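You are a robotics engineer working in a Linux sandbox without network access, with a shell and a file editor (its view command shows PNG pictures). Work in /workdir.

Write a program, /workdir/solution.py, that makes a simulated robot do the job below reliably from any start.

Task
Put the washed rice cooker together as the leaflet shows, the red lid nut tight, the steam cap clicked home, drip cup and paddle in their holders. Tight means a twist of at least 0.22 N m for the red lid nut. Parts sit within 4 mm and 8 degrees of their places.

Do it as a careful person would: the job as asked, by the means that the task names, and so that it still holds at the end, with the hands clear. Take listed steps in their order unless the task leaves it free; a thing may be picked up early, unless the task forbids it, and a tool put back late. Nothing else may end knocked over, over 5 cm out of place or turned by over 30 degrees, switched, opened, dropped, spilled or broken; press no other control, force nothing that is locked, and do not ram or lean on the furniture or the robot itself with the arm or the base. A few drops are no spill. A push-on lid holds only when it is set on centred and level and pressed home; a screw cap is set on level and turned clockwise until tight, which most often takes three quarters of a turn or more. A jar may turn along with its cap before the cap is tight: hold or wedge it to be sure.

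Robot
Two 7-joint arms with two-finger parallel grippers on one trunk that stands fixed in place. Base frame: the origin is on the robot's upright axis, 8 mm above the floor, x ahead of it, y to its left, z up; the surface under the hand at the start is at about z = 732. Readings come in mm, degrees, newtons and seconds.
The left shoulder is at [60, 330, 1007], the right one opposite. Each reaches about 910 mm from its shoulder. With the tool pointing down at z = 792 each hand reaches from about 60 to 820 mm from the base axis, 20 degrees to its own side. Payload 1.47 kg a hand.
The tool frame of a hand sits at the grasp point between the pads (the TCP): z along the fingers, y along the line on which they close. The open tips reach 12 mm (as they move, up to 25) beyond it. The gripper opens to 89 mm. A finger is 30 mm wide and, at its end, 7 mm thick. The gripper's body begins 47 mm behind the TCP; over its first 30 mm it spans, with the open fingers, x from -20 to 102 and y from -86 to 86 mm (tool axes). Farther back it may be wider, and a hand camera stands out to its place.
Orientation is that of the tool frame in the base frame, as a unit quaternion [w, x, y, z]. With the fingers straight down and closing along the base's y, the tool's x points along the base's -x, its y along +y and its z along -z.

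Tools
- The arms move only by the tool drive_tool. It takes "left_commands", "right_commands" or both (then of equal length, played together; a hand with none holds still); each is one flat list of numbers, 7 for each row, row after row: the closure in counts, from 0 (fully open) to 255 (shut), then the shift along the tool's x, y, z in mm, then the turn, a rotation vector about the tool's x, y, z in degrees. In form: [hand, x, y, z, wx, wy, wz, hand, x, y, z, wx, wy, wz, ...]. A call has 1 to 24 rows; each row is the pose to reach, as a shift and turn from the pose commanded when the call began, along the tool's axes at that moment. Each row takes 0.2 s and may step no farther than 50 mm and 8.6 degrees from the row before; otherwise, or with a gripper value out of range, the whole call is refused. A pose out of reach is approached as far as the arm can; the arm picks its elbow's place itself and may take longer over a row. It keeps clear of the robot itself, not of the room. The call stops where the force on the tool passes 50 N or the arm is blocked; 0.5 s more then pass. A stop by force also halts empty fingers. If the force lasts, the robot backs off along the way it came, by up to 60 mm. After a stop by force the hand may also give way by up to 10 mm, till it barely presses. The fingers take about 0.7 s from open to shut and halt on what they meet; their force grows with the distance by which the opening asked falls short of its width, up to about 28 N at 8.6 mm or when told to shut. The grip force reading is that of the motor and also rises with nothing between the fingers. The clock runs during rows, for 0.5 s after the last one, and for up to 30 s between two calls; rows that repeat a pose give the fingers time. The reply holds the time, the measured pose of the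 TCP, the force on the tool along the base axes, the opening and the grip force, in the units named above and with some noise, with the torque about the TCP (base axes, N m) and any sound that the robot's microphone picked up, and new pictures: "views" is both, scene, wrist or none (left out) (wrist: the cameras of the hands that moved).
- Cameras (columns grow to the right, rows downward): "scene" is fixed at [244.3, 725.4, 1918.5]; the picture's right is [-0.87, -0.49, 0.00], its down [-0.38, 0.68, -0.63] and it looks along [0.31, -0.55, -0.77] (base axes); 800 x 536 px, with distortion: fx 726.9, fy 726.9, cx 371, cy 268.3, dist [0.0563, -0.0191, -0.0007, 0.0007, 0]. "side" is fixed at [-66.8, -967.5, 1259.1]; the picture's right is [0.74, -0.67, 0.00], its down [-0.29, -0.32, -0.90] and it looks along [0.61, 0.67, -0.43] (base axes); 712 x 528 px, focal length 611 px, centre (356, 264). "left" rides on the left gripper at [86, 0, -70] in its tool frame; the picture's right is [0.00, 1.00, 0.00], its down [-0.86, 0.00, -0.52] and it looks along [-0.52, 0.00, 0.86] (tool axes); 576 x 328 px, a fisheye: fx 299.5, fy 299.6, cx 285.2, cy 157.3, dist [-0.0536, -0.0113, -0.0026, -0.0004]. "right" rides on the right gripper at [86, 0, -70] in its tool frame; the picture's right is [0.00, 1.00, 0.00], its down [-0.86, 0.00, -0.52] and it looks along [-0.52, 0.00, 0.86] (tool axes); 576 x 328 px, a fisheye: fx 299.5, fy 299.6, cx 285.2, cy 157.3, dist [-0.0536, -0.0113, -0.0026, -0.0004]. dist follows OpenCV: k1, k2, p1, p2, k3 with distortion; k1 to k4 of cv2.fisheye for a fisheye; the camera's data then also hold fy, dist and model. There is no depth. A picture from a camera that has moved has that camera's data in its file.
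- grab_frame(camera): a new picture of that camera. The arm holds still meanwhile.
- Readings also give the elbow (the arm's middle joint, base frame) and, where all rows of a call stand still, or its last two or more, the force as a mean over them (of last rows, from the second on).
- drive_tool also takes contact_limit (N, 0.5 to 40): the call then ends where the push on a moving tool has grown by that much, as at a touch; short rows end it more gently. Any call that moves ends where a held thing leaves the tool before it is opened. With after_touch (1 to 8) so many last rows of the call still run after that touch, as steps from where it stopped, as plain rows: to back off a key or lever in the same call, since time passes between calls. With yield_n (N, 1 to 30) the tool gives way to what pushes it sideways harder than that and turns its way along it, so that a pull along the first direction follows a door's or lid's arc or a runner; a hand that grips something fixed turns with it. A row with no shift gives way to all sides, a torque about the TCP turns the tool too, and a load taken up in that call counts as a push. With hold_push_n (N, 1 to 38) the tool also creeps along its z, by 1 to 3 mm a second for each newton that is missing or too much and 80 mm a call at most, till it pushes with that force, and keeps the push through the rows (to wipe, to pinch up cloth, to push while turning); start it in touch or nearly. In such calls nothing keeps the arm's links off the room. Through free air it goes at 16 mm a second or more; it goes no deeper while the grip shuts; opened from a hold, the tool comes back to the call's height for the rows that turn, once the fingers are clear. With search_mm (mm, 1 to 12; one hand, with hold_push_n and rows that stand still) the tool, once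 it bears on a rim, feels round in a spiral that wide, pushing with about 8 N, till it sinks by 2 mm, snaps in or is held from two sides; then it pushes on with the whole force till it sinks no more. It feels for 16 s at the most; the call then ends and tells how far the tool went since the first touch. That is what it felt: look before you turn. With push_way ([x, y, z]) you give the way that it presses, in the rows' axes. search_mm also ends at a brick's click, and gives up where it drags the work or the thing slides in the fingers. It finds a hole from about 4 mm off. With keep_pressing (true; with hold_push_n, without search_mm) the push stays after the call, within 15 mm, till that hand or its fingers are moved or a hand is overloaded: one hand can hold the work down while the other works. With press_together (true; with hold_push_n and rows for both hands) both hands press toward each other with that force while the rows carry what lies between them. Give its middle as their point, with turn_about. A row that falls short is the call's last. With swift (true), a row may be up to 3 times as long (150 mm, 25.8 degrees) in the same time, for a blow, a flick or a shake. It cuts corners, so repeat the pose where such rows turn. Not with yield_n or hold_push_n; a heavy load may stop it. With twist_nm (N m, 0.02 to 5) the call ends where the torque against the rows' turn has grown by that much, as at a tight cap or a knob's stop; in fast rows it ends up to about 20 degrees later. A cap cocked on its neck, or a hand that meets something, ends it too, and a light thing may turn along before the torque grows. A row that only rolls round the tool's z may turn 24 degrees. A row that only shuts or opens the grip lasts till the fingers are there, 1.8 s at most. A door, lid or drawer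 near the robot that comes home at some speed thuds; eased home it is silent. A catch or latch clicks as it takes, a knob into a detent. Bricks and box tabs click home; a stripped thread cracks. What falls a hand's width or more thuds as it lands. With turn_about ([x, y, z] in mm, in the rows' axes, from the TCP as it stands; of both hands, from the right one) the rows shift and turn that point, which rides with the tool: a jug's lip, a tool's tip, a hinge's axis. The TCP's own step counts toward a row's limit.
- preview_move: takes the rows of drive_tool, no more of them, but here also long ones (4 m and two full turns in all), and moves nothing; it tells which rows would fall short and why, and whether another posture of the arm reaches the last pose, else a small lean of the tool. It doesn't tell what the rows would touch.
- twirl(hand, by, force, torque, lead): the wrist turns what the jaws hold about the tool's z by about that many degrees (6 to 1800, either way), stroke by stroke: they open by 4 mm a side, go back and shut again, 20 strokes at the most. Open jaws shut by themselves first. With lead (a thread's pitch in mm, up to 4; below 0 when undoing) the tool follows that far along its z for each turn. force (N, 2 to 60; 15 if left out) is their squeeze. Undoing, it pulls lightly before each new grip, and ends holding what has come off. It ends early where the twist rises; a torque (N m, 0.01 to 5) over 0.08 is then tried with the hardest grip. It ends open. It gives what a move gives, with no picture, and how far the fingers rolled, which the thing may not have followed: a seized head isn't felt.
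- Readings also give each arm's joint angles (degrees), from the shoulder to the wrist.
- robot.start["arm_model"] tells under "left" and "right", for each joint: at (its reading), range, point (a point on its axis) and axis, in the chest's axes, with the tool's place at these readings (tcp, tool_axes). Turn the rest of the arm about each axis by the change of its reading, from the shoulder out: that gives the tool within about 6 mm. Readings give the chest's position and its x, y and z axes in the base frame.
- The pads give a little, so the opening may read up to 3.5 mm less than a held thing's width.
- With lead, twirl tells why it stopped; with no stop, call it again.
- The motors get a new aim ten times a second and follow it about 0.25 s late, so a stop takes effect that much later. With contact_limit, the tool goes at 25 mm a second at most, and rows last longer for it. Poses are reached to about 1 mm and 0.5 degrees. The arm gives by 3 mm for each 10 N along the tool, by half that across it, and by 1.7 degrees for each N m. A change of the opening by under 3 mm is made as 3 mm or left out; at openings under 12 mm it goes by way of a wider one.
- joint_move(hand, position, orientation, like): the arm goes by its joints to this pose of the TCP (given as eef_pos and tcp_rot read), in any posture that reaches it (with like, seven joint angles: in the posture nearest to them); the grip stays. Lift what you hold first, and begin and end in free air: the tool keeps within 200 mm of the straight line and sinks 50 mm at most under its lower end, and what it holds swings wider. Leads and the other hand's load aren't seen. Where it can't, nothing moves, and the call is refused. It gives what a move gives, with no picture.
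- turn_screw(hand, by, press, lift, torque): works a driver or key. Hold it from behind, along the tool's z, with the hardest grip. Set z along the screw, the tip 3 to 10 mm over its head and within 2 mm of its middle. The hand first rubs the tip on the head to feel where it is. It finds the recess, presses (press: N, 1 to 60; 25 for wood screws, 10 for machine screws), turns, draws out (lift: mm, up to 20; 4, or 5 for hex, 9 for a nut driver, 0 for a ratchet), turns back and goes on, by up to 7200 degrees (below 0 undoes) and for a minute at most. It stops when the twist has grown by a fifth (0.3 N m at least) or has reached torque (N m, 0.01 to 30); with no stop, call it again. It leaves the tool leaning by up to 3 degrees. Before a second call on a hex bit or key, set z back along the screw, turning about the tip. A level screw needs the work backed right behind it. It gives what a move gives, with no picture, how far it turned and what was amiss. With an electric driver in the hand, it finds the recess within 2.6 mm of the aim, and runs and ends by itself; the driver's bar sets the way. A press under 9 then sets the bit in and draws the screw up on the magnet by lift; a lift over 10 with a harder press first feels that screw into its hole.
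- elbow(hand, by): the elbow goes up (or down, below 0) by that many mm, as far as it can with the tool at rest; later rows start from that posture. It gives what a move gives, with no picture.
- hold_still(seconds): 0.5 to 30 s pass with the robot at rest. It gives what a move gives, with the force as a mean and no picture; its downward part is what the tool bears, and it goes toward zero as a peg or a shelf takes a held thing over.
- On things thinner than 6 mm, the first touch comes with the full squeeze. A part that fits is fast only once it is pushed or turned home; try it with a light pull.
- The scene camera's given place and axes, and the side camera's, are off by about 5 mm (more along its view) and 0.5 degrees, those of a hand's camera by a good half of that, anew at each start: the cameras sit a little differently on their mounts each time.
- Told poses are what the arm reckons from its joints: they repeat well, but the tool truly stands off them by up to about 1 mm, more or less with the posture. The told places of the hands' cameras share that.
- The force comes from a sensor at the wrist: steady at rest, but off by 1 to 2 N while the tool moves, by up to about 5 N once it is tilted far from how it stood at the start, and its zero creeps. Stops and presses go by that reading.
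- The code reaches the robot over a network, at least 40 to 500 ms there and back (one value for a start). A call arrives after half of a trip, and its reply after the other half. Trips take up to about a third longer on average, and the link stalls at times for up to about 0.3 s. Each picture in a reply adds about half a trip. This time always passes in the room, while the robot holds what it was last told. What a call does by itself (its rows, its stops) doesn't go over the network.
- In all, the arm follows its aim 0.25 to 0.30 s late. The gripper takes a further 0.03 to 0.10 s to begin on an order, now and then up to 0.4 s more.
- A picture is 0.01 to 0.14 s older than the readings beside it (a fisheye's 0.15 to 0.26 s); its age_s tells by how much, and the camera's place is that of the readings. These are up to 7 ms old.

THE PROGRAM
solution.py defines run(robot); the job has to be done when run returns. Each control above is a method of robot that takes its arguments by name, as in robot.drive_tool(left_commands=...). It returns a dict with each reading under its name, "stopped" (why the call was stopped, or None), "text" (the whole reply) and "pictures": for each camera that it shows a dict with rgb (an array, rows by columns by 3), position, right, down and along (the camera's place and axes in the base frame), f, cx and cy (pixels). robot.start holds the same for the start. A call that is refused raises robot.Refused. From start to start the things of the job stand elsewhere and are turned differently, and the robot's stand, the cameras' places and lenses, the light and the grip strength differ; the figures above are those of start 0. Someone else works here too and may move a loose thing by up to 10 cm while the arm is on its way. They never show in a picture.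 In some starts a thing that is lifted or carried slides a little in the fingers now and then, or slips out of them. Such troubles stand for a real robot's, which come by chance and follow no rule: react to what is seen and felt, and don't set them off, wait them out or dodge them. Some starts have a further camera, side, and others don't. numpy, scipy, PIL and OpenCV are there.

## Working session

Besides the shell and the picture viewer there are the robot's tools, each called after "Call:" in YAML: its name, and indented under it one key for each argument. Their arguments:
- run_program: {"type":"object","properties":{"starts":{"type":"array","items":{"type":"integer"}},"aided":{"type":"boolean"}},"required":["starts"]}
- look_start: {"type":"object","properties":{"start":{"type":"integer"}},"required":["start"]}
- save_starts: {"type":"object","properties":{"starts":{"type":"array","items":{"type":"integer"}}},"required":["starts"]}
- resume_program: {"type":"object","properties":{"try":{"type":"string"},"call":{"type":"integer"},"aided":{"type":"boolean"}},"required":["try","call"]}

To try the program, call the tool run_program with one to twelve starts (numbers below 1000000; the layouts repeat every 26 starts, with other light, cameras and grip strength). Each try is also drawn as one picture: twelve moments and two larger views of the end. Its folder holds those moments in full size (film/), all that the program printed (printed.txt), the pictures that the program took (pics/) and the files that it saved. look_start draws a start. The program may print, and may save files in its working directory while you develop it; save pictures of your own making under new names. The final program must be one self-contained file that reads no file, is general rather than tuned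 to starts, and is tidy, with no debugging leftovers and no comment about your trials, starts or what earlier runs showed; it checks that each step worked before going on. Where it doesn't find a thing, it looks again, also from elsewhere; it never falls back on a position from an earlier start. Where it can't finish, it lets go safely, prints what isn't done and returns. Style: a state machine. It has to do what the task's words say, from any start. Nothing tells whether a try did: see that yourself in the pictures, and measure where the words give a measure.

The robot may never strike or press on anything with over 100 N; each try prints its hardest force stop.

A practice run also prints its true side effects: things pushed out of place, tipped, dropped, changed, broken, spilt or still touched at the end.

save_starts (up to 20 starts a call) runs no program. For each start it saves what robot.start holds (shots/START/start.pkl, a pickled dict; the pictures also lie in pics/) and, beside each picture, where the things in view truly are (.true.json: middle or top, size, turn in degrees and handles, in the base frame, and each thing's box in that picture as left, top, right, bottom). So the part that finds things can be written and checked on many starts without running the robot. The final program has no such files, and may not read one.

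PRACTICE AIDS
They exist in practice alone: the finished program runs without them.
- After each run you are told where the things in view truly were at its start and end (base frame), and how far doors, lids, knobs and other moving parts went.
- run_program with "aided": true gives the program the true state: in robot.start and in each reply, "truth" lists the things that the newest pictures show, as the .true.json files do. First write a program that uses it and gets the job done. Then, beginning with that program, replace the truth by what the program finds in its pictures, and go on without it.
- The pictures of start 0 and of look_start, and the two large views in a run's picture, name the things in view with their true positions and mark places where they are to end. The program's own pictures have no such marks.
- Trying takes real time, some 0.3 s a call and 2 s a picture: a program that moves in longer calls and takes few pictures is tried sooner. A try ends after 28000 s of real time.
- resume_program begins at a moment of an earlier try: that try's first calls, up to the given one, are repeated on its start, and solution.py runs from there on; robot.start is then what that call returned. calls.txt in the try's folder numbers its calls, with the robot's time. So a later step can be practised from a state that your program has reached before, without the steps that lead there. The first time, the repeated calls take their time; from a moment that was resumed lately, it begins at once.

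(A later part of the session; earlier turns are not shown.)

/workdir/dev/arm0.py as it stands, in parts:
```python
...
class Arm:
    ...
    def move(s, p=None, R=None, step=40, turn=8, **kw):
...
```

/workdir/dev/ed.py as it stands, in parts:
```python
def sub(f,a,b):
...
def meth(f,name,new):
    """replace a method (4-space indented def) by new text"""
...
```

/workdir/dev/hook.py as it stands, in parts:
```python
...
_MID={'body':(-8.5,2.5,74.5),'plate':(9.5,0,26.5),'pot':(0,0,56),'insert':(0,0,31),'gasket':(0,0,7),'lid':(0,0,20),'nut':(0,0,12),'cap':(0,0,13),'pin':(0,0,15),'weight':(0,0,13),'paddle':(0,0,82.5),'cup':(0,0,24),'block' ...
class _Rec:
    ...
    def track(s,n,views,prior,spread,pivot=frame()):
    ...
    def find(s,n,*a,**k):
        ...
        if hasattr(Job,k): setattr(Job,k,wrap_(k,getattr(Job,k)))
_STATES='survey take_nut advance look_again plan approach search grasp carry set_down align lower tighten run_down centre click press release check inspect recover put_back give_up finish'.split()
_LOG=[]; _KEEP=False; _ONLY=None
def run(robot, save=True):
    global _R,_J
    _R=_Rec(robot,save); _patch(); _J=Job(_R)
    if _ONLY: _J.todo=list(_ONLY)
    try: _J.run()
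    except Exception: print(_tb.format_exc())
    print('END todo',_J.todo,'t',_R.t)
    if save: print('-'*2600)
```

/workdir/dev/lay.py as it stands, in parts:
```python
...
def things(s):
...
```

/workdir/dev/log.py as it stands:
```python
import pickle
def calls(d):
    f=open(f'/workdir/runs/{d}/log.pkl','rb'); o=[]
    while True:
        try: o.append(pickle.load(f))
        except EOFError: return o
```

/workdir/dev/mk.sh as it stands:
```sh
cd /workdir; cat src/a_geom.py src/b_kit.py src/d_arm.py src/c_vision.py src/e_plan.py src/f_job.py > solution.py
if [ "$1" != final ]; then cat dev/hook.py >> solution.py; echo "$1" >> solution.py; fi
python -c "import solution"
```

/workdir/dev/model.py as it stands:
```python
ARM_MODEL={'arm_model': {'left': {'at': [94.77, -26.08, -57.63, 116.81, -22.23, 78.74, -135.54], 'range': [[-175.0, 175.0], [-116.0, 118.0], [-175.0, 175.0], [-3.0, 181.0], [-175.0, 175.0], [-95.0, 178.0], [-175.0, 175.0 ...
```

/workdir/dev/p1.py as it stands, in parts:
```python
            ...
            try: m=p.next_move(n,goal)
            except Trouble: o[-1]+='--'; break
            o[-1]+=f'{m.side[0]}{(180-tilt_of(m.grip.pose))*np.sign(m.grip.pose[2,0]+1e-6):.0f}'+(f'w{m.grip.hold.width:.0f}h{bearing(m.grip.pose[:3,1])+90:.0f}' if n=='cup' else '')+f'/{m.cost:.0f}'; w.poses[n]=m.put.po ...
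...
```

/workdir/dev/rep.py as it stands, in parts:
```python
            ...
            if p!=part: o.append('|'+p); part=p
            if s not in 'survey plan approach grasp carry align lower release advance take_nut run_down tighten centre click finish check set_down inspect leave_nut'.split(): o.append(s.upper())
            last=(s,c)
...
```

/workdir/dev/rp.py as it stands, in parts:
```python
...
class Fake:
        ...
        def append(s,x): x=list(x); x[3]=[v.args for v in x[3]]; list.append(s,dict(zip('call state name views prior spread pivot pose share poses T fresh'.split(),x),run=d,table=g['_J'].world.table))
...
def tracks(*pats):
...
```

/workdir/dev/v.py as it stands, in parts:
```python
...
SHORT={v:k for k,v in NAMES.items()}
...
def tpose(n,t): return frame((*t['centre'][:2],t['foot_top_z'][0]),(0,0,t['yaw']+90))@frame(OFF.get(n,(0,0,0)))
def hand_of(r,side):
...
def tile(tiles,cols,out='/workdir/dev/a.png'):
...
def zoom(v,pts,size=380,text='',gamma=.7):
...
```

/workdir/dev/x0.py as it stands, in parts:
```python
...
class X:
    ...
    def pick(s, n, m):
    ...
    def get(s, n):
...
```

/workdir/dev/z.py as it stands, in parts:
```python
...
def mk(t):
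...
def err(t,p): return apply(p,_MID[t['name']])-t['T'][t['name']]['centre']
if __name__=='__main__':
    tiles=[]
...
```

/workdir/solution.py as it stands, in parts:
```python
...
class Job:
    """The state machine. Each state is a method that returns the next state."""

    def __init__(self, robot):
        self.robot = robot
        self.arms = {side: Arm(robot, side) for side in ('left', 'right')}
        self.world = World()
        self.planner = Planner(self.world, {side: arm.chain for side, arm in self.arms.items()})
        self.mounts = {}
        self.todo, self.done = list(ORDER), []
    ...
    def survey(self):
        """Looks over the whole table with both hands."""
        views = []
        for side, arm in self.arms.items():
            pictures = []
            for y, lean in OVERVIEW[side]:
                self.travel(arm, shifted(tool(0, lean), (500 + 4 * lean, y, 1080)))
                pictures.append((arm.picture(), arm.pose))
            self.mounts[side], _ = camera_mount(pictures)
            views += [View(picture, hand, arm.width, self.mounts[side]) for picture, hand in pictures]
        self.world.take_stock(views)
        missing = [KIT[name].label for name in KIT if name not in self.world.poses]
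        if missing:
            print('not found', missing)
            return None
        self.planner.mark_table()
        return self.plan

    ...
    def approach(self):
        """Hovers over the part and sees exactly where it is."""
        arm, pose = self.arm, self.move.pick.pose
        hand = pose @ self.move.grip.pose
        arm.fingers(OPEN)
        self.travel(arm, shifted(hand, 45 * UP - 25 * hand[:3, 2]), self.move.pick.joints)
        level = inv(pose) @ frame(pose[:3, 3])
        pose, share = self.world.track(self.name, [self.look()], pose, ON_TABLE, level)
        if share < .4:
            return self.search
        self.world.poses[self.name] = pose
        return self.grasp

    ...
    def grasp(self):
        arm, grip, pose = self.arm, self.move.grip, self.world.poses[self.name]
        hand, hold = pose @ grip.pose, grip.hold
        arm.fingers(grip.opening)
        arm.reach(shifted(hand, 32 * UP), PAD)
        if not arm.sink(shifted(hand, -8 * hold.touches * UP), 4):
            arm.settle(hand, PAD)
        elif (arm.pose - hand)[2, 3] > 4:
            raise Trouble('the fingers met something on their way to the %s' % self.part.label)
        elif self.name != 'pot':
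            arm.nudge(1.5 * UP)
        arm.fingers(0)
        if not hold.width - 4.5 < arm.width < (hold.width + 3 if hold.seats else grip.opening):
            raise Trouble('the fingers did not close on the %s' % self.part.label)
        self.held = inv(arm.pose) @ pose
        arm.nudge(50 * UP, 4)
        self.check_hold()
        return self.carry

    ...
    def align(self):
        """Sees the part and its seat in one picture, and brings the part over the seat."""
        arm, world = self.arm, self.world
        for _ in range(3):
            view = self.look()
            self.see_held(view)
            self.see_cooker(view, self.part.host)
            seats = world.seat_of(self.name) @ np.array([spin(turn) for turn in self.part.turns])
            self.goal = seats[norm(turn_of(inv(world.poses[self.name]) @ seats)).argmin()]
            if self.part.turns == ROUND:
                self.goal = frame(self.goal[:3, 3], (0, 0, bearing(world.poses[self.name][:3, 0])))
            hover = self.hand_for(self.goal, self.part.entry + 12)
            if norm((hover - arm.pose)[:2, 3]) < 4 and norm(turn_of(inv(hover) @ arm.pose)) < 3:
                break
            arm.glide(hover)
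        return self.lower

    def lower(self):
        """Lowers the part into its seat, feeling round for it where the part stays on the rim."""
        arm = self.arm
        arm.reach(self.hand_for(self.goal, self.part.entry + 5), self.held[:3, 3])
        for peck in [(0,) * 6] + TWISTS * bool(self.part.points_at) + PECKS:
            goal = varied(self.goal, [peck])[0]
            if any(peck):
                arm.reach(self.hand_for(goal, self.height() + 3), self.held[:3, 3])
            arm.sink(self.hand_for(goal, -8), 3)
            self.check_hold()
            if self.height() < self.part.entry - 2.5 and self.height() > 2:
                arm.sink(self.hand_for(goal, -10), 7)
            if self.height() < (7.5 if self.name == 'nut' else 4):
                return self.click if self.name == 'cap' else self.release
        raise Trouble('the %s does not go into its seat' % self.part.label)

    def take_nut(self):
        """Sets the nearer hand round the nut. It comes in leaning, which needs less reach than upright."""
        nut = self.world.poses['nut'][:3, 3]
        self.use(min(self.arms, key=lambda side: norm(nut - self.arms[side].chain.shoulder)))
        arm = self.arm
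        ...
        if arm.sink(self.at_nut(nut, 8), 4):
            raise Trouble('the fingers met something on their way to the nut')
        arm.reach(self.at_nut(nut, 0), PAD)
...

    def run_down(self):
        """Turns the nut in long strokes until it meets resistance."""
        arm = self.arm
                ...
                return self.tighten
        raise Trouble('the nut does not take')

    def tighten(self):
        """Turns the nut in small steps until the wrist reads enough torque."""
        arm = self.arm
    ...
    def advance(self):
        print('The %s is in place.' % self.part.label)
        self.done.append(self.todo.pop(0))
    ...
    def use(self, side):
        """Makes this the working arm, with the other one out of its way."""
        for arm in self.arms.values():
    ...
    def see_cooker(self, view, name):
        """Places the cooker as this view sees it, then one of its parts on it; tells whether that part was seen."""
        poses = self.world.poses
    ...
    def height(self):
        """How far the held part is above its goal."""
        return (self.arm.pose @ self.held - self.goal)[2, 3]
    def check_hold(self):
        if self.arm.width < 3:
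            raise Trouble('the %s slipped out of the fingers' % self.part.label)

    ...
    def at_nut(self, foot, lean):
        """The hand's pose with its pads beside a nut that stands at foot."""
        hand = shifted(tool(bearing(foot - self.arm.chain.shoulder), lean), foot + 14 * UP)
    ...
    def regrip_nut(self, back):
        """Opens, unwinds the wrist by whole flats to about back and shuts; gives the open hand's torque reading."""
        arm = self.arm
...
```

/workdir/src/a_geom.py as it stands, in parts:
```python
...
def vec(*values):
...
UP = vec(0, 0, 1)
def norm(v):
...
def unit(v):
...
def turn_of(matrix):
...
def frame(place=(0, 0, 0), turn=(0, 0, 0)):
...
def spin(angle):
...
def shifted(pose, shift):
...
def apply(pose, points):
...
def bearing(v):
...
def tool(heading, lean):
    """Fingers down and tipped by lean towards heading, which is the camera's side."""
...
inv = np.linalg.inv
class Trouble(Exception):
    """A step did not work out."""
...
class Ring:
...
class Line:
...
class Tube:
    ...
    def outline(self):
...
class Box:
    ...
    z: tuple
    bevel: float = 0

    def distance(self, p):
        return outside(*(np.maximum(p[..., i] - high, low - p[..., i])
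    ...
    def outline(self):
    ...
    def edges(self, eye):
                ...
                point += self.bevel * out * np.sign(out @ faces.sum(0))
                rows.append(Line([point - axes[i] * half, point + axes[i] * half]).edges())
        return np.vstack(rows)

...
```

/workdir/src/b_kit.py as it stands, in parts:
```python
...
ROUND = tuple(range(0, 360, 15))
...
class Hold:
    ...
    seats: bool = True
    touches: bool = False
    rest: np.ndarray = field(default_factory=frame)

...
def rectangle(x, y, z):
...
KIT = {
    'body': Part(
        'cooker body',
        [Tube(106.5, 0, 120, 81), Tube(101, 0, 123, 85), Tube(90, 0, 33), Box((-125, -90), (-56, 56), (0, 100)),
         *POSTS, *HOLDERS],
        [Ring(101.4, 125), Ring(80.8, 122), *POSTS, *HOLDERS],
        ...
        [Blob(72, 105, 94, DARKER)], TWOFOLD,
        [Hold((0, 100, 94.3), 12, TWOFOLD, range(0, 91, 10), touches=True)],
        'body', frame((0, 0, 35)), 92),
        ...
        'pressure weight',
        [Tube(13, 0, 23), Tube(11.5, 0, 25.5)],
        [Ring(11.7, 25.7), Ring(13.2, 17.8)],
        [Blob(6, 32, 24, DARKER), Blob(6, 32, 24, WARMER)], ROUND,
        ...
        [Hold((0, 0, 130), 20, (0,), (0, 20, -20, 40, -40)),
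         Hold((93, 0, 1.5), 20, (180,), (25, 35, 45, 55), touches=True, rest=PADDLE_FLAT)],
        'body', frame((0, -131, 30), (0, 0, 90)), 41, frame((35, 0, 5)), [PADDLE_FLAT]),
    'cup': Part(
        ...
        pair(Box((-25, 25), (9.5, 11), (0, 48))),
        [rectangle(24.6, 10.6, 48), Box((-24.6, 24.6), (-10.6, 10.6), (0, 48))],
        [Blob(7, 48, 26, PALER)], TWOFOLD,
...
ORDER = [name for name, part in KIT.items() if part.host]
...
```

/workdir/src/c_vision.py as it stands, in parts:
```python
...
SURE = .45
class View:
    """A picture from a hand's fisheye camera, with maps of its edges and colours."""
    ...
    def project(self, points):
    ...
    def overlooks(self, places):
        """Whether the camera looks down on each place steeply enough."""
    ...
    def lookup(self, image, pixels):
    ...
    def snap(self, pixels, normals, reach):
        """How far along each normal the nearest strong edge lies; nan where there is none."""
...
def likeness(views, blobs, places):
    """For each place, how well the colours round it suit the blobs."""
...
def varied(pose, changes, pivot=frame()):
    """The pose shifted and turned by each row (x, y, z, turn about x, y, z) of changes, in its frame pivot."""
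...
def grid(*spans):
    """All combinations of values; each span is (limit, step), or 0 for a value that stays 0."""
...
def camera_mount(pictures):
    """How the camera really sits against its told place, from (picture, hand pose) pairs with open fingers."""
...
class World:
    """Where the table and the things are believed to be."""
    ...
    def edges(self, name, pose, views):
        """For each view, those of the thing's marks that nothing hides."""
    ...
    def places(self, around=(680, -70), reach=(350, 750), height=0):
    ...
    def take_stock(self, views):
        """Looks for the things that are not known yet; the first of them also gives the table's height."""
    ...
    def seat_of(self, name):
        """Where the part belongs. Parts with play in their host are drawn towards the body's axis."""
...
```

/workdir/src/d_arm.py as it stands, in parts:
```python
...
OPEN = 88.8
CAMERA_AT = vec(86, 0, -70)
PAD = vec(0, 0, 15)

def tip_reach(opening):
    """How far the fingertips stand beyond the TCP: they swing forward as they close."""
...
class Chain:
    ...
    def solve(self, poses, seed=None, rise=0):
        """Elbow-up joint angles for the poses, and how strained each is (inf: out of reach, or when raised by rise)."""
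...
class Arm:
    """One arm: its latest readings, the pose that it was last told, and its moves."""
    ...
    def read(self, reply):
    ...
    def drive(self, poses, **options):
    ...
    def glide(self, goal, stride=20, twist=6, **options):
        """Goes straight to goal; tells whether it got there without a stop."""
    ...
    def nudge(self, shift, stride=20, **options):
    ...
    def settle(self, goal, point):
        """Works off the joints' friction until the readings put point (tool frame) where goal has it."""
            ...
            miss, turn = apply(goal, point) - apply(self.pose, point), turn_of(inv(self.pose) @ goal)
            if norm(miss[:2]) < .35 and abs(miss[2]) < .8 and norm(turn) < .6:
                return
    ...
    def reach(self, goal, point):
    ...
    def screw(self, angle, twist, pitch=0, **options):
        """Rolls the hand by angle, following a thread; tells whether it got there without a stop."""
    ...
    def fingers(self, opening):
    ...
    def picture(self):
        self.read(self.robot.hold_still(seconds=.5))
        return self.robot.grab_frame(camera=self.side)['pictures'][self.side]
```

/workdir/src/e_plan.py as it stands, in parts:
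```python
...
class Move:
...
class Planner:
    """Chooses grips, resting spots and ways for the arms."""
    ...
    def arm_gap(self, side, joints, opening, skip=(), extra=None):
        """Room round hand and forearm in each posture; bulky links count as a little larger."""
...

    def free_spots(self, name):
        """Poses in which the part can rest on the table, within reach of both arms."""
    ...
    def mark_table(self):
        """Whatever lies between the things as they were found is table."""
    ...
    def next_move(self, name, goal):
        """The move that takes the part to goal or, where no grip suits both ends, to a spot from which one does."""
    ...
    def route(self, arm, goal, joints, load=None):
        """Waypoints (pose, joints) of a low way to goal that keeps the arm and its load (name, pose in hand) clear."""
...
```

```bash
cd /workdir/dev; cat > t2.py <<'E'
from v import *
from rp import tracks
from z import mk
tiles=[]
for n in('weight','cup','pin'):
  c=[];seen=set()
  for t in tracks('020'):
    if n in t['fresh'] and (t['run'],t['call']) not in seen and t['T'][n]['tilt']==0:
        seen.add((t['run'],t['call'])); v=mk(t)[0][-1]; P=tpose(n,t['T'][n]); d=v.pose[:3,3]-P[:3,3]
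        pts=apply(P,[p for s in KIT[n].solids for p in s.outline()])
        if v.lookup(v.clear,v.project(pts)).all(): c.append((norm(d)/norm(unit(d)[:2]),v,P))
  c.sort(key=lambda x:x[0])
  for _,v,P in c[:4]: tiles.append(zoom(v,apply(P,np.vstack([m.edges(apply(inv(P),v.pose[:3,3])) for m in KIT[n].marks+KIT[n].solids[:1]*(n=='weight')])[:,:3]),340))
tile(tiles,4)
E
python t2.py
```

```text
(no output)
```

View /workdir/dev/a.png

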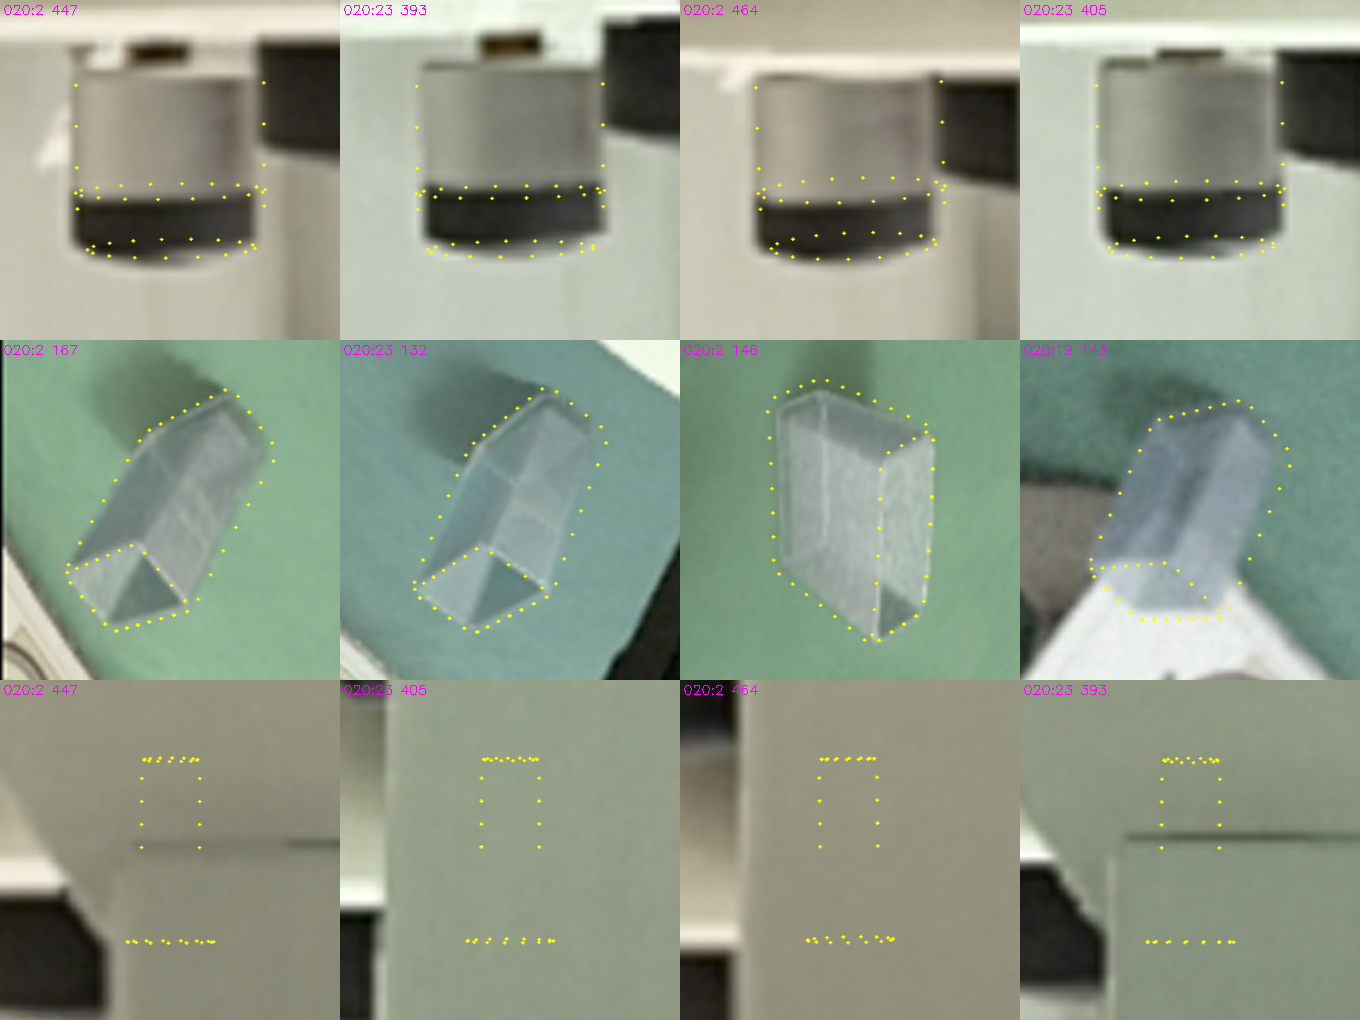

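```bash
cd /workdir/dev; cat > t2.py <<'E'
from v import *
from log import calls
C=calls('020_start23')
for i,(k,kw,r) in enumerate(C[:150]):
    if isinstance(r,dict) and 'truth' in r and r.get('pictures') and i>70:
        print(i,r.get('time'),[(t['centre'],t['yaw'],t['tilt']) for t in r['truth'] if t['name'] in('steaming insert','inner pot')])
E
python t2.py; awk '/== lower \[.gasket/{p=1} /== plan \[.plate/{p=0} p' ../runs/020_start23/printed.txt | cut -c1-150| sed 's/  */ /g'; grep -h 'paddle' ../shots/[0-9]/*scene.true.json | head -0; python - <<'E'
from lay import things
print([things(s)['rice paddle']['tilt'] for s in range(26) if 'rice paddle' in things(s)])
E
```

```text
73 None [([688.0, -33.0, 835.0], -86.0, 0), ([687.0, -34.0, 922.0], -121.0, 0)]
81 None [([688.0, -33.0, 835.0], -86.0, 0), ([688.0, -34.0, 814.0], -120.0, 0)]
86 None [([688.0, -33.0, 835.0], -86.0, 0), ([688.0, -34.0, 814.0], -120.0, 0)]
96 None [([688.0, -33.0, 835.0], -86.0, 0), ([688.0, -34.0, 814.0], -120.0, 0)]
103 None [([688.0, -34.0, 835.0], -86.0, 0), ([691.0, -36.0, 814.0], -139.0, 0)]
108 None [([688.0, -34.0, 835.0], -86.0, 0), ([691.0, -36.0, 814.0], -139.0, 0)]
120 None [([688.0, -34.0, 835.0], -86.0, 0), ([691.0, -36.0, 814.0], -139.0, 0)]
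128 None [([689.0, -34.0, 835.0], -86.0, 0), ([691.0, -36.0, 814.0], -139.0, 0)]
132 None [([689.0, -34.0, 835.0], -86.0, 0), ([691.0, -36.0, 814.0], -139.0, 0)]
142 None [([689.0, -34.0, 835.0], -86.0, 0), ([691.0, -36.0, 814.0], -139.0, 0)]
149 None [([689.0, -34.0, 835.0], -86.0, 0), ([691.0, -36.0, 814.0], -139.0, 0)]
== lower ['gasket'] call 96 t 161 cpu 16
 .97 r [255. -2.6 0.3 9.7 0.3 0.3 0.4] [642.3 29.4 913.2] F [-0.3 -0.3 -0.5] T0.00 w 19.1 
 .98 r [255. -5.5 0.2 20.1 0. -0. 0. ] {'contact_limit': 3} [642.7 29.9 899.2] F [-3.1 -1.1 5.6] T0.00 w 19.1 stopped in row 6 (rig
 .99 r [255. -1.8 0. 6.6 0. -0. 0. ] {'contact_limit': 3} [642.6 29.7 899.1] F [-0.1 0.1 0.2] T0.00 w 19.1 stopped in row 2 (rig
== release ['gasket'] call 99 t 166 cpu 16
 .100 r [160. 0. 0. 0. 0. 0. 0.] [642.6 29.7 899. ] F [-0.1 0. 0.1] T0.00 w 33.2 
 .101 r [160. 12.7 -0.2 -46.3 0. 0. 0. ] [642.5 28.9 946.9] F [-0.1 0.1 -0.1] T0.00 w 33.2 
 track see_cooker body 0.92 d [ 0.5 -0.3 0.1] [ 0. -0. -0.1] err [0.2 0. 0.9] yaw -0.3 tilt 0.0/0 | prior err [-0.3 0.3 0.8] yaw -0.2 tilt 0.0
 track see_cooker gasket 0.89 d [ 1.2 0.3 -0.3] [-0. 0. 0.] err [ 0.7 0.2 -0.7] yaw -0.0 tilt 0.0/0 | prior err [-0.1 -0.7 -0.4] yaw -0.0 tilt 0
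== advance ['gasket'] call 103 t 170 cpu 16
The sealing gasket is in place.
[1, 1, 1, 1, 1, 1, 1, 1, 1, 1, 1, 1, 1, 1, 1, 1, 1, 1, 1, 1, 1, 1, 1, 1, 1, 1]grep: ../shots/[0-9]/*scene.true.json: No such file or directory
```

```bash
cd /workdir/dev; cat > sv.py <<'E'
from v import *
from log import calls
def survey(d,upto=8):
    C=calls(d); R=[]; last=C[0][2]
    for k,kw,r in C[1:]:
        if k=='grab_frame' and kw['camera'] in('left','right'):
            s=kw['camera']; R.append((s,r['pictures'][s],hand_of(last,s),last[s+'_width'],r.get('truth',[])))
            if len(R)==upto: break
        elif isinstance(r,dict): last=r
    M={s:camera_mount([(p,h) for ss,p,h,w,t in R[:8] if ss==s])[0] for s in('left','right')}; V=[]
    for i,(s,p,h,w,t) in enumerate(R):
        v=View(p,h,w,M[s]); v.rgb=p['rgb']; v.name=d.replace('_start',':')+' v%d'%i; v.T={SHORT[x['name']]:x for x in t if x['name'] in SHORT}; v.P={n:tpose(n,x) for n,x in v.T.items()}; V.append(v)
    return V
if __name__=='__main__':
    V=survey(sys.argv[1]); n=sys.argv[2]; P=[v.P[n] for v in V if n in v.P][0]; tiles=[]
    for v in V:
        if v.overlooks(P[:3,3]):
            print(v.name,likeness([v],KIT[n].blobs,P[None,:3,3]))
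            b=KIT[n].blobs[0]; tiles.append(zoom(v,apply(P,np.r_[Ring(b.inner,b.z).edges(),Ring(b.outer,b.z).edges()][:,:3]),300))
    print(likeness(V,KIT[n].blobs,P[None,:3,3])); tile(tiles,len(tiles))
E
python sv.py 020_start9 cup
```

```text
020:9 v4 [0.41]
020:9 v5 [0.]
020:9 v6 [0.]
020:9 v7 [0.19]
[0.3]
```

View /workdir/dev/a.png

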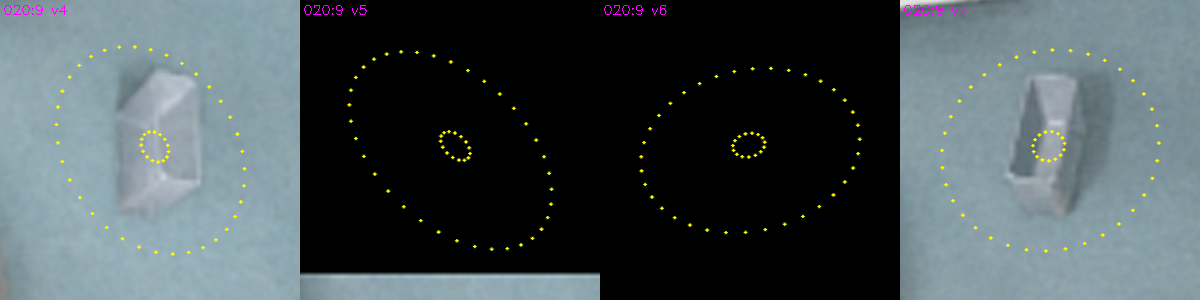

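```bash
cd /workdir; grep -A3 '== click' runs/020_start{2,19}/printed.txt | cut -c30-190 | sed 's/  */ /g'; sed -n 287,290p runs/020_start23/calls.txt | cut -c1-150; cat > dev/x6.py <<'E'
np.set_printoptions(precision=1, suppress=True, linewidth=200)
def run(robot):
    robot.start.update(ARM_MODEL); a=Arm(robot,'left'); a.closure=255
    g=a.aim
    for k in range(5):
        a.nudge(-1.5*UP); print('plain',(a.aim-g)[:3,3],(a.pose-g)[:3,3],a.force,a.heard)
    a.glide(g); print('back',(a.pose-g)[:3,3],a.force)
    way=(-a.aim[2,:3]).tolist()
    for f in (10,):
        r=robot.drive_tool(left_commands=[255,0,0,0,0,0,0]*12,hold_push_n=f,push_way=way); a.read(r); print('push',f,(a.pose-g)[:3,3],a.force,a.heard,a.stopped,r['text'].split('chest axes')[1].split('\n')[1:])
    a.drive([a.aim]); print('still',(a.pose-g)[:3,3],a.force)
    for f in (20,36):
        r=robot.drive_tool(left_commands=[255,0,0,0,0,0,0]*12,hold_push_n=f,push_way=way); a.read(r); print('push',f,(a.pose-g)[:3,3],a.force,a.heard,a.stopped,r['text'].split('chest axes')[1].split('\n')[1:])
    a.drive([a.aim]); print('still',(a.pose-g)[:3,3],a.force)
    a.fingers(52); print('open',(a.pose-g)[:3,3],a.force); a.nudge(30*UP); print('up',(a.pose-g)[:3,3],a.force)
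E
cat > dev/mkx.sh <<'E'
cd /workdir; cat src/a_geom.py src/b_kit.py src/d_arm.py src/c_vision.py src/e_plan.py dev/model.py dev/$1.py > solution.py; python -c "import solution"
E
bash dev/mkx.sh x6
```

```text
= click ['cap'] call 311 t 544 cpu 17
 .312 l [255. -11.3 -0. 11.3 0. -0. 0. ] {'contact_limit': 26} [ 669.4 -210.9 931.6] F [-4.3 4. 15.2] T-0.08 w 37.3 
 .313 l [255. -11.3 -0. 11.3 0. -0. 0. ] {'contact_limit': 36} [ 670.4 -212.7 930.1] F [-6.4 4.2 25.8] T-0.03 w 37.3 heard: snap
= release ['cap'] call 313 t 550 cpu 17

== click ['cap'] call 306 t 545 cpu 19
 .307 r [255. -13.1 -0.1 9.2 0. 0. -0. ] {'contact_limit': 26} [ 733. -271.3 942.6] F [-7. -4.3 20.2] T0.06 w 37.5 heard: snap
== release ['cap'] call 307 t 548 cpu 19
 .308 r [106. 0. 0. 0. -0. -0. 0.] [ 733. -271.1 942.5] F [-0.2 -0.1 0.1] T-0.02 w 52.4 
287 456.5 s drive_tool
288 457.7 s drive_tool
289 460.6 s drive_tool
290 463.4 s drive_tool
```

Call:
resume_program:
  try: "020_start23"
  call: 288

```text
start 23: the program ran to its end; ended at 477 s after 13 calls; force stops 0; side effects: none; picture: runs/021_start23/film.png
truly, at the start (base frame, mm): rice cooker body middle [679.0, -32.0, 818.0], turned -85.0 degrees; inner pot middle [917.0, 228.0, 800.0], turned -57.0 degrees; steaming insert middle [524.0, 192.0, 775.0], turned -96.0 degrees; grey sealing gasket middle [581.0, -308.0, 751.0], turned -91.0 degrees; steel pressure plate middle [887.0, -272.0, 770.0], turned -85.0 degrees; cream lid shell middle [706.0, -535.0, 764.0], turned -95.0 degrees; pressure weight middle [665.0, 384.0, 757.0], turned -76.0 degrees; red float pin middle [479.0, 455.0, 764.0], turned -87.0 degrees; drip cup middle [845.0, -442.0, 768.0], turned -63.0 degrees; rice paddle middle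 [554.0, 434.0, 831.0], turned -87.0 degrees; red lid nut middle [657.0, 278.0, 756.0], turned -69.0 degrees; black steam cap middle [486.0, 411.0, 766.0], turned -87.0 degrees
truly, at the end (base frame, mm): rice cooker body middle [679.0, -32.0, 818.0], turned -85.0 degrees; inner pot middle [689.0, -34.0, 835.0], turned -86.0 degrees; steaming insert middle [692.0, -36.0, 814.0], turned -139.0 degrees; grey sealing gasket middle [689.0, -35.0, 874.0], turned -68.0 degrees; steel pressure plate middle [699.0, -34.0, 901.0], turned -85.0 degrees; cream lid shell middle [689.0, -35.0, 904.0], turned -85.0 degrees; pressure weight middle [665.0, 384.0, 757.0], turned -76.0 degrees; red float pin middle [479.0, 455.0, 764.0], turned -87.0 degrees; drip cup middle [845.0, -442.0, 768.0], turned -63.0 degrees; rice paddle middle [554.0, 434.0, 831.0], turned -87.0 degrees; red lid nut middle [689.0, -35.0, 920.0], turned -107.0 degrees; black steam cap middle [706.0, -86.0, 909.0], turned 139.0 degrees; leaflet middle [1125.0, -176.0, 874.0], turned -88.0 degrees
plain [ 0.   0.  -1.5] [0. 0. 0.] [-0.5 -0.2  2. ] 
plain [ 0.  0. -3.] [ 0.   0.  -0.1] [-1.1  0.1  4. ] 
plain [ 0.   0.  -4.5] [ 0.1  0.1 -0.1] [-1.3  0.4  5.1] 
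plain [ 0.  0. -6.] [ 0.1  0.  -0.1] [-2.3  0.9  7.2] 
plain [ 0.   0.  -7.5] [ 0.   0.  -0.2] [-1.1  1.2  7.9] 
back [-0.1  0.1  0. ] [-0.3 -0.1  1.4]
push 10 [ 0.1  0.  -0.2] [-1.9  0.9  9.4]  None []
still [ 0.1 -0.1 -0.2] [-1.8  1.2  9.4]
push 20 [ 0.8 -0.8 -1.8] [-5.3  3.5 20.5] heard: snap None ['heard: snap']
push 36 [ 2.1 -2.2 -2.7] [-1.9  1.4  1.7] heard: snap stopped in row 12 (left hand): the arm was blocked; the commanded pose is now the measured one ['stops so far: 1', 'stopped in row 12 (left hand): the arm was blocked; the commanded pose is now the measured one']
still [ 2.1 -2.2 -2.7] [-2.7  2.   2.6]
open [ 2.1 -2.2 -2.9] [-0.3 -0.1 -0.1]
up [ 2.1 -2.4 26.3] [-0.4 -0.5 -0.1]
```

```bash
cd /workdir; cat > src/f_job.py <<'E'
# ---------------------------------------------------------------- the job

ATTEMPTS = 6
TIGHT = .31
PITCH = 1.25
STROKE = 240
NUT_OPENING = 55
OFF_CENTRE = 2.4
OVERVIEW = {'left': [(140, 45), (140, 20), (400, 20), (400, 45)],
            'right': [(-180, 45), (-180, 20), (-480, 20), (-480, 45)]}
TABLE_TOUR = [(x, y) for x in (500, 820) for y in (-660, -420, -180, 60, 300, 540)]
ON_TABLE = (3, 3, .7, 0, 0, 3)
IN_PLACE = (1.5, 1.5, .7, 0, 0, 1)
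IN_HAND = (2, .5, 2, 1.5, 3, 1.5)
PECKS = sorted(grid((3.9, 1.3), (3.9, 1.3), 0, 0, 0, 0), key=lambda peck: math.hypot(*peck))[:29]
TWISTS = [(0, 0, 0, 0, 0, angle) for angle in (0, .8, -.8, 1.6, -1.6, 2.4, -2.4)]
PROUD = {'nut': 4.5, 'cap': 1.5}
RECENTRE = {'gasket': 'insert', 'weight': 'lid'}


class Job:
    """The state machine. Each state is a method that returns the next state."""

    def __init__(self, robot):
        self.robot = robot
        self.arms = {side: Arm(robot, side) for side in ('left', 'right')}
        self.arm = self.arms['left']
        self.world = World()
        self.planner = Planner(self.world, {side: arm.chain for side, arm in self.arms.items()})
        self.mounts, self.views = {}, []
        self.todo, self.done = list(ORDER), []
        self.failures = 0
        self.move = self.held = self.goal = self.pecks = None

    def run(self):
        state = self.survey
        while state:
            try:
                state = state()
            except (Trouble, self.robot.Refused) as trouble:
                print('Trouble:', trouble)
                self.failures += 1
                state = self.recover if self.failures < ATTEMPTS + 3 else None
        if self.todo:
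            print('Not done:', ', '.join(KIT[name].label for name in self.todo))

    @property
    def name(self):
        return self.todo[0]

    @property
    def part(self):
        return KIT[self.name]

    # ------------------------------------------------------------ states: finding things

    def survey(self):
        """Looks over the whole table with both hands."""
        for side, arm in self.arms.items():
            pictures = []
            for y, lean in OVERVIEW[side]:
                self.travel(arm, shifted(tool(0, lean), (500 + 4 * lean, y, 1080)))
                pictures.append((arm.picture(), arm.pose))
            self.mounts[side], _ = camera_mount(pictures)
            self.views += [View(picture, hand, arm.width, self.mounts[side]) for picture, hand in pictures]
        self.world.take_stock(self.views)
        return self.look_again

    def look_again(self):
        """Takes closer looks for as long as something is missing."""
        for place in TABLE_TOUR:
            if self.world.poses.keys() < KIT.keys():
                self.views += itertools.islice(self.looks_at(vec(*place, self.world.table)), 1)
                self.world.take_stock(self.views)
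        missing = [KIT[name].label for name in KIT if name not in self.world.poses]
        if missing:
            print('Not found:', ', '.join(missing))
            return self.finish
        self.planner.mark_table()
        return self.plan

    def search(self):
        """Looks for a part that is not where it was: first round its last place, then all over the table."""
        world = self.world
        last = vec(*world.poses[self.name][:2, 3], world.table)
        tour = sorted((vec(*place, world.table) for place in TABLE_TOUR), key=lambda place: norm(place - last))
        views = []
        for place in [last] + tour:
            views += itertools.islice(self.looks_at(place), 2)
            pose, merit = world.find(self.name, views, world.places(place, (240, 240)))
            if merit > SURE:
                world.poses[self.name] = pose
                return self.plan
        print('Not found:', self.part.label)
        return self.finish

    # ------------------------------------------------------------ states: moving a part

    def plan(self):
        if not self.todo:
            return self.finish
        self.move = self.planner.next_move(self.name, self.world.seat_of(self.name))
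        self.use(self.move.side)
        return self.approach

    def approach(self):
        """Hovers over the part and sees exactly where it is."""
        arm, pose = self.arm, self.move.pick.pose
        hand = pose @ self.move.grip.pose
        arm.fingers(OPEN)
        self.travel(arm, shifted(hand, 45 * UP - 25 * hand[:3, 2]), self.move.pick.joints)
        view, level = self.look(), inv(pose) @ frame(pose[:3, 3])
        pose, share = self.world.track(self.name, [view], pose, ON_TABLE, level)
        if share < .4:
            return self.search
        self.world.poses[self.name] = pose
        return self.grasp

    def grasp(self):
        arm, grip, pose = self.arm, self.move.grip, self.world.poses[self.name]
        hand, hold = pose @ grip.pose, grip.hold
        arm.fingers(grip.opening)
        arm.reach(shifted(hand, 32 * UP), PAD)
        if arm.sink(shifted(hand, 3 * hold.touches * UP), 4):
            raise Trouble('the fingers met something on their way to the %s' % self.part.label)
        if hold.touches:
            arm.sink(shifted(hand, -5 * UP), 3, 1)
            arm.nudge(hold.touches * UP)
        else:
            arm.settle(hand, PAD)
        arm.fingers(0)
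        if not hold.width - 4.5 < arm.width < (hold.width + 3 if hold.seats else grip.opening):
            raise Trouble('the fingers did not close on the %s' % self.part.label)
        self.held, arm.heard = inv(arm.pose) @ pose, ''
        return self.recentre if self.name in self.done else self.carry

    def carry(self):
        self.goal, self.pecks = self.move.put.pose, TWISTS * bool(self.part.points_at) + PECKS
        self.arm.nudge(50 * UP, 4)
        self.check_hold()
        self.travel(self.arm, self.hand_for(self.goal, self.part.entry * self.move.final + 16), self.move.put.joints)
        self.check_hold()
        return self.align if self.move.final else self.set_down

    def set_down(self):
        """Rests the part on the table."""
        if not self.arm.sink(self.hand_for(self.goal, 4), 3):
            self.arm.sink(self.hand_for(self.goal, -8), 3, 1.5)
        self.check_hold()
        self.world.poses[self.name] = shifted(self.goal, (self.arm.pose @ self.held - self.goal)[:3, 3] * (1, 1, 0))
        self.let_go()
        return self.plan if self.failures < ATTEMPTS else self.finish

    def align(self):
        """Sees the part and its seat in one picture, and brings the part over the seat."""
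        arm, world = self.arm, self.world
        for _ in range(3):
            view = self.look()
            self.see_held(view)
            self.see_cooker(view, self.part.host)
            seats = world.seat_of(self.name) @ np.array([spin(turn) for turn in self.part.turns])
            self.goal = seats[norm(turn_of(inv(world.poses[self.name]) @ seats)).argmin()]
            if self.part.turns == ROUND:
                self.goal = frame(self.goal[:3, 3], (0, 0, bearing(world.poses[self.name][:3, 0])))
            hover = self.hand_for(self.goal, self.part.entry + 12)
            if norm((hover - arm.pose)[:2, 3]) < 4 and norm(turn_of(inv(hover) @ arm.pose)) < 3:
                break
            arm.glide(hover, 5, 2)
        return self.lower

    def lower(self):
        """Lowers the part into its seat. Where it stays on the rim, feels round a few times and then looks anew."""
        arm, entry, proud = self.arm, self.part.entry, PROUD.get(self.name, 0)
        if not self.pecks:
            raise Trouble('the %s does not go into its seat' % self.part.label)
        pecks, self.pecks = self.pecks[:9], self.pecks[9:]
        for peck in pecks:
            goal = varied(self.goal, [peck])[0]
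            arm.reach(self.hand_for(goal, min(self.height(), entry + 1) + 3), self.held[:3, 3])
            if not any(arm.sink(self.hand_for(goal, depth), 3, stride)
                       for depth, stride in ((entry - 4, 2), (proud + 3, 4), (proud - 6, 1.2)) if depth < self.height()):
                arm.sink(self.hand_for(goal, proud - 12), 3, 1.2)
            if proud + 2 < self.height() < entry - 2.5:
                arm.sink(self.hand_for(goal, -10), 7, 1.5)
            self.check_hold()
            if self.height() < proud + 3.5:
                return self.release
        arm.glide(self.hand_for(self.goal, entry + 14), 5)
        return self.align

    def recentre(self):
        """Slides a part that has crept aside back onto the cooker's axis."""
        self.goal = shifted(self.world.poses[self.name], self.creep)
        self.arm.reach(self.hand_for(self.goal, 0), self.held[:3, 3])
        self.world.poses[self.name] = self.goal
        self.let_go()
        return self.inspect

    def release(self):
        if self.name == 'paddle':
            self.lean_paddle()
        self.world.poses[self.name] = shifted(self.goal, PROUD.get(self.name, 0) * UP)
        self.let_go()
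        return self.check

    def check(self):
        """Sees whether the part sits where it should."""
        if not self.see_cooker(self.look(), self.name):
            if not any(self.see_cooker(view, self.name) for view in itertools.islice(self.looks_at(self.goal[:3, 3]), 2)):
                raise Trouble('the %s is not in its seat' % self.part.label)
        return {'nut': self.take_nut, 'cap': self.press_cap}.get(self.name, self.advance)

    def advance(self):
        print('The %s is in place.' % self.part.label)
        self.done.append(self.todo.pop(0))
        self.failures = 0
        if self.done[-1] in RECENTRE:
            self.todo.insert(0, RECENTRE[self.done[-1]])
            return self.inspect
        return self.plan

    def inspect(self):
        """Sees from above whether a part with play is still on the cooker's axis."""
        poses = self.world.poses
        for view in itertools.islice(self.looks_at(poses['body'][:3, 3] + 125 * UP), 1):
            self.see_cooker(view, self.name)
        self.creep = (poses['body'] - poses[self.name])[:3, 3] * (1, 1, 0)
        if norm(self.creep) > OFF_CENTRE and self.failures < 2:
            self.failures += 1
        else:
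            self.todo.pop(0)
            self.failures = 0
        return self.plan

    # ------------------------------------------------------------ states: nut and cap

    def take_nut(self):
        """Sets the nearer hand round the nut. It comes in leaning, which needs less reach than upright."""
        nut = self.world.poses['nut'][:3, 3]
        self.use(min(self.arms, key=lambda side: norm(nut - self.arms[side].chain.shoulder)))
        arm = self.arm
        arm.fingers(NUT_OPENING)
        self.travel(arm, self.at_nut(nut + 35 * UP, 12))
        arm.reach(self.at_nut(nut + 26 * UP, 8), PAD)
        if arm.sink(self.at_nut(nut, 8), 4):
            raise Trouble('the fingers met something on their way to the nut')
        arm.glide(self.at_nut(nut, 0))
        return self.run_down

    def run_down(self):
        """Turns the nut in long strokes until it meets resistance."""
        for _ in range(10):
            self.regrip_nut(STROKE / 2)
            if not self.arm.screw(STROKE, 10, PITCH, twist_nm=.15):
                return self.tighten
        raise Trouble('the nut does not take')

    def tighten(self):
        """Turns the nut in small steps until the wrist reads enough torque."""
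        arm = self.arm
        idle = self.regrip_nut(0)
        for _ in range(40):
            arm.screw(2, 10, PITCH)
            if arm.torque[2] - idle > TIGHT:
                return self.leave_nut
        return self.run_down

    def leave_nut(self):
        arm, poses = self.arm, self.world.poses
        arm.fingers(NUT_OPENING)
        nut = vec(*arm.aim[:2, 3], self.world.seat_of('nut')[2, 3])
        arm.screw(turn_of(inv(arm.aim) @ self.at_nut(nut, 0))[2], 23)
        arm.glide(self.at_nut(nut + 30 * UP, 10), 10)
        arm.glide(self.at_nut(nut + 60 * UP, 25))
        poses['nut'] = frame(nut)
        view = self.look()
        self.see_cooker(view, 'lid')
        self.see_cooker(view, 'nut')
        return self.advance

    def press_cap(self):
        """Presses the cap with the shut fingertips, ever harder, until it is heard to snap."""
        arm = self.arm
        arm.fingers(0)
        tip = vec(np.clip(-90 * arm.aim[2, 0], -15, 15), 0, tip_reach(0))
        hand = shifted(arm.aim, apply(self.world.poses['cap'], 26 * UP) - apply(arm.aim, tip))
        arm.reach(shifted(hand, 6 * UP), tip)
        idle = arm.force
        arm.sink(shifted(hand, -10 * UP), 4, 2)
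        for _ in range(16):
            load = arm.force - idle
            if 'snap' in arm.heard or load[2] > 38 or not arm.nudge(load * (.5, .5, 0) - 3.5 * UP):
                break
        arm.glide(shifted(hand, 35 * UP), 10)
        if 'snap' not in arm.heard:
            raise Trouble('the steam cap did not click')
        self.world.poses['cap'] = self.world.seat_of('cap')
        return self.advance

    # ------------------------------------------------------------ states: trouble and end

    def recover(self):
        arm = self.arm
        if self.held is not None:
            self.world.poses[self.name] = arm.pose @ self.held
            if arm.width > 3:
                return self.put_back
        self.held = None
        if arm.closure == 255:
            arm.fingers(self.move.grip.opening)
        arm.nudge(45 * UP, 10)
        return self.search if self.failures < ATTEMPTS else self.finish

    def put_back(self):
        """Takes the part back to where it lay."""
        self.move = Move(self.move.side, self.move.grip, self.move.put, self.move.pick)
        return self.carry

    def finish(self):
        for arm in self.arms.values():
            self.park(arm)

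    # ------------------------------------------------------------ helpers

    def travel(self, arm, goal, seed=None):
        joints, strain = arm.chain.solve([goal], seed)
        if not np.isfinite(strain[0]):
            raise Trouble('a pose is out of the %s arm\'s reach' % arm.side)
        load = (self.name, self.held) if self.held is not None and arm is self.arm else None
        for pose, posture in self.planner.route(arm, goal, joints[0], load):
            (arm.ferry if load else arm.swing)(pose, posture)

    def park(self, arm):
        outward = np.sign(arm.chain.shoulder[1])
        goal = shifted(tool(20 * outward, 20), (400, 460 * outward, 1080))
        if norm((goal - arm.pose)[:3, 3]) > 10:
            self.travel(arm, goal)

    def use(self, side):
        """Makes this the working arm, with the other one out of its way."""
        for arm in self.arms.values():
            if arm.side != side:
                self.park(arm)
        self.arm = self.arms[side]

    def look(self):
        return View(self.arm.picture(), self.arm.pose, self.arm.width, self.mounts[self.arm.side])

    def looks_at(self, place):
        """Yields views of the place from above, each from elsewhere."""
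        for side, pose, joints in self.planner.viewpoints(place):
            self.use(side)
            self.travel(self.arm, pose, joints)
            self.arm.fingers(OPEN)
            yield self.look()

    def see_cooker(self, view, name):
        """Places the cooker as this view sees it, then one of its parts on it; tells whether that part was seen."""
        poses = self.world.poses
        pose, share = self.world.track('body', [view], poses['body'], IN_PLACE)
        if share > .5:
            correction = pose @ inv(poses['body'])
            poses.update({fitted: correction @ poses[fitted] for fitted in ['body'] + self.done})
        if name != 'body':
            pose, share = self.world.track(name, [view], poses[name], IN_PLACE)
            if share > .5:
                poses[name] = pose
        return share > .5

    def see_held(self, view):
        pose, share = self.world.track(self.name, [view], view.hand @ self.held, IN_HAND, inv(self.held) @ frame(PAD))
        if share > .5:
            self.held = inv(view.hand) @ pose
        self.world.poses[self.name] = view.hand @ self.held

    def hand_for(self, pose, above):
        return shifted(pose, above * UP) @ inv(self.held)

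    def height(self):
        """How far the held part is above its goal."""
        return (self.arm.pose @ self.held - self.goal)[2, 3]

    def check_hold(self):
        if self.arm.width < 3:
            raise Trouble('the %s slipped out of the fingers' % self.part.label)

    def let_go(self):
        self.arm.fingers(self.move.grip.opening)
        self.held = None
        self.arm.nudge(48 * UP, 10)

    def lean_paddle(self):
        """Stands the paddle against its holder's outer wall, so that it has no room to tip over."""
        outward = -self.world.poses['body'][:3, 1]
        self.arm.nudge(2.5 * UP)
        self.arm.nudge(4 * outward, 1.5)
        self.goal = shifted(self.goal, 2.5 * outward)
        self.arm.nudge(-3 * UP, 1.5)

    def at_nut(self, foot, lean):
        """The hand's pose with its pads beside a nut that stands at foot."""
        hand = shifted(tool(bearing(foot - self.arm.chain.shoulder), lean), foot + 14 * UP)
        return hand @ frame(-PAD)

    def regrip_nut(self, back):
        """Opens, unwinds the wrist by whole flats to about back and shuts; gives the open hand's torque reading."""
        arm = self.arm
        arm.fingers(NUT_OPENING)
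        arm.screw(-60 * round((arm.chain.roll_sense * arm.joints[6] + back) / 60), 23)
        place = (*self.world.poses['body'][:2, 3], self.world.seat_of('nut')[2, 3] + 30)
        arm.reach(shifted(tool(bearing(arm.pose[:3, 0]), 0), place), PAD)
        idle = arm.torque[2]
        arm.fingers(0)
        if abs(arm.width - KIT['nut'].holds[0].width) > 5:
            raise Trouble('the fingers did not close on the nut')
        return idle


def run(robot):
    Job(robot).run()
E
cd dev; python - <<'E'
from ed import *
meth('d','sink','''
    def sink(self, goal, limit, stride=4):
        """Goes straight down to goal's height; tells whether something that bears limit stopped it."""
        for _ in range(4):
            before = self.pose[2, 3]
            if self.nudge((goal - self.pose)[2, 3] * UP, stride, contact_limit=limit):
                return False
            if before - self.pose[2, 3] < 1:
                break
        return True
''')
sub('d',"norm(miss[:2]) < .35 and abs(miss[2]) < .8","norm(miss[:2]) < .45 and abs(miss[2]) < 1")
sub('b',"    touches: bool = False\n","    touches: float = 0\n")
sub('b',"range(0, 91, 10), touches=True)","range(0, 91, 10), touches=.01)")
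sub('b',"touches=True, rest","touches=1.5, rest")
sub('f',"3 * hold.touches * UP","3 * bool(hold.touches) * UP")
sub('b',"""        [Tube(13, 0, 23), Tube(11.5, 0, 25.5)],
        [Ring(11.7, 25.7), Ring(13.2, 17.8)],""","""        [Tube(13, 0, 23), Tube(7, 0, 25.5)],
        [Ring(13, 24), Tube(13, 0, 23), Ring(13, 0)],""")
sub('b',"[rectangle(24.6, 10.6, 48), Box((-24.6, 24.6), (-10.6, 10.6), (0, 48))]","[rectangle(24.9, 10.8, 48), rectangle(23.7, 9.6, 48), Box((-24.9, 24.9), (-10.8, 10.8), (0, 48), 1, .03)]")
sub('a',"    bevel: float = 0\n","    bevel: float = 0\n    draft: float = 0\n")
sub('a',"""                rows.append(Line([point - axes[i] * half, point + axes[i] * half]).edges())
""","""                ends = np.array([point - axes[i] * half, point + axes[i] * half])
                ends[:, :2] -= np.sign(ends - middle)[:, :2] * self.draft * (self.z[1] - ends[:, 2:])
                rows.append(Line(ends).edges())
""")
sub('b',"frame((0, -131, 30)","frame((0, -130.5, 30)")
sub('e',"    def free_spots(self, name):",'''    def viewpoints(self, place):
        """(side, pose, joints) from which a hand's camera has the place in the middle of its picture."""
        found = []
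        for side, chain in sorted(self.chains.items(), key=lambda item: norm(place - item[1].shoulder)):
            hands = np.array([tool(bearing(place - chain.shoulder) + aside, lean)
                              for aside, lean in ((0, 31), (35, 50), (-35, 50), (0, 12), (0, 55), (0, 65))])
            hands[:, :3, 3] = place - hands[:, :3, :3] @ (CAMERA_AT + 330 * CAMERA_ALONG)
            hands[:, 2, 3] = np.maximum(hands[:, 2, 3], self.world.table + 260)
            joints, strain = chain.solve(hands)
            usable = np.isfinite(strain) & (self.arm_gap(side, joints, OPEN) > 30)
            found += [(side, hands[i], joints[i]) for i in np.flatnonzero(usable)]
        return found

    def free_spots(self, name):''')
sub('d',"PAD = vec","CAMERA_ALONG = vec(-.52, 0, .86)\nPAD = vec")
sub('dev/hook.py',"give_up finish'","give_up finish recentre press_cap leave_nut'")
sub('dev/rep.py',"leave_nut'","leave_nut press_cap look_again'")
sub('dev/rep.py',"(9 if","(12 if")
sub('dev/hook.py',"""    print('END todo',_J.todo,'t',_R.t)
""","""    o=[]
    if _R.T:
        _R.grab_frame(camera='scene'); T=_R.T
        def seat(n): return frame() if n=='body' else seat(KIT[n].host)@KIT[n].seat
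        B=frame(T['body']['centre'],(0,0,T['body']['yaw']+90))@frame(-vec(*_MID['body'])); B[2,3]=T['body']['foot_top_z'][0]
        for n in ORDER:
            e=norm(apply(inv(B),T[n]['centre'])-apply(seat(n),_MID[n]))
            if e>2.9 or T[n]['tilt']>3: o.append('%s %.1f/%d'%(n,e,T[n]['tilt']))
    print('END',_J.todo[:1],'t%.0f'%_R.t,*o)
""")
E
cd ..; bash dev/mk.sh
```

```text
(no output)
```

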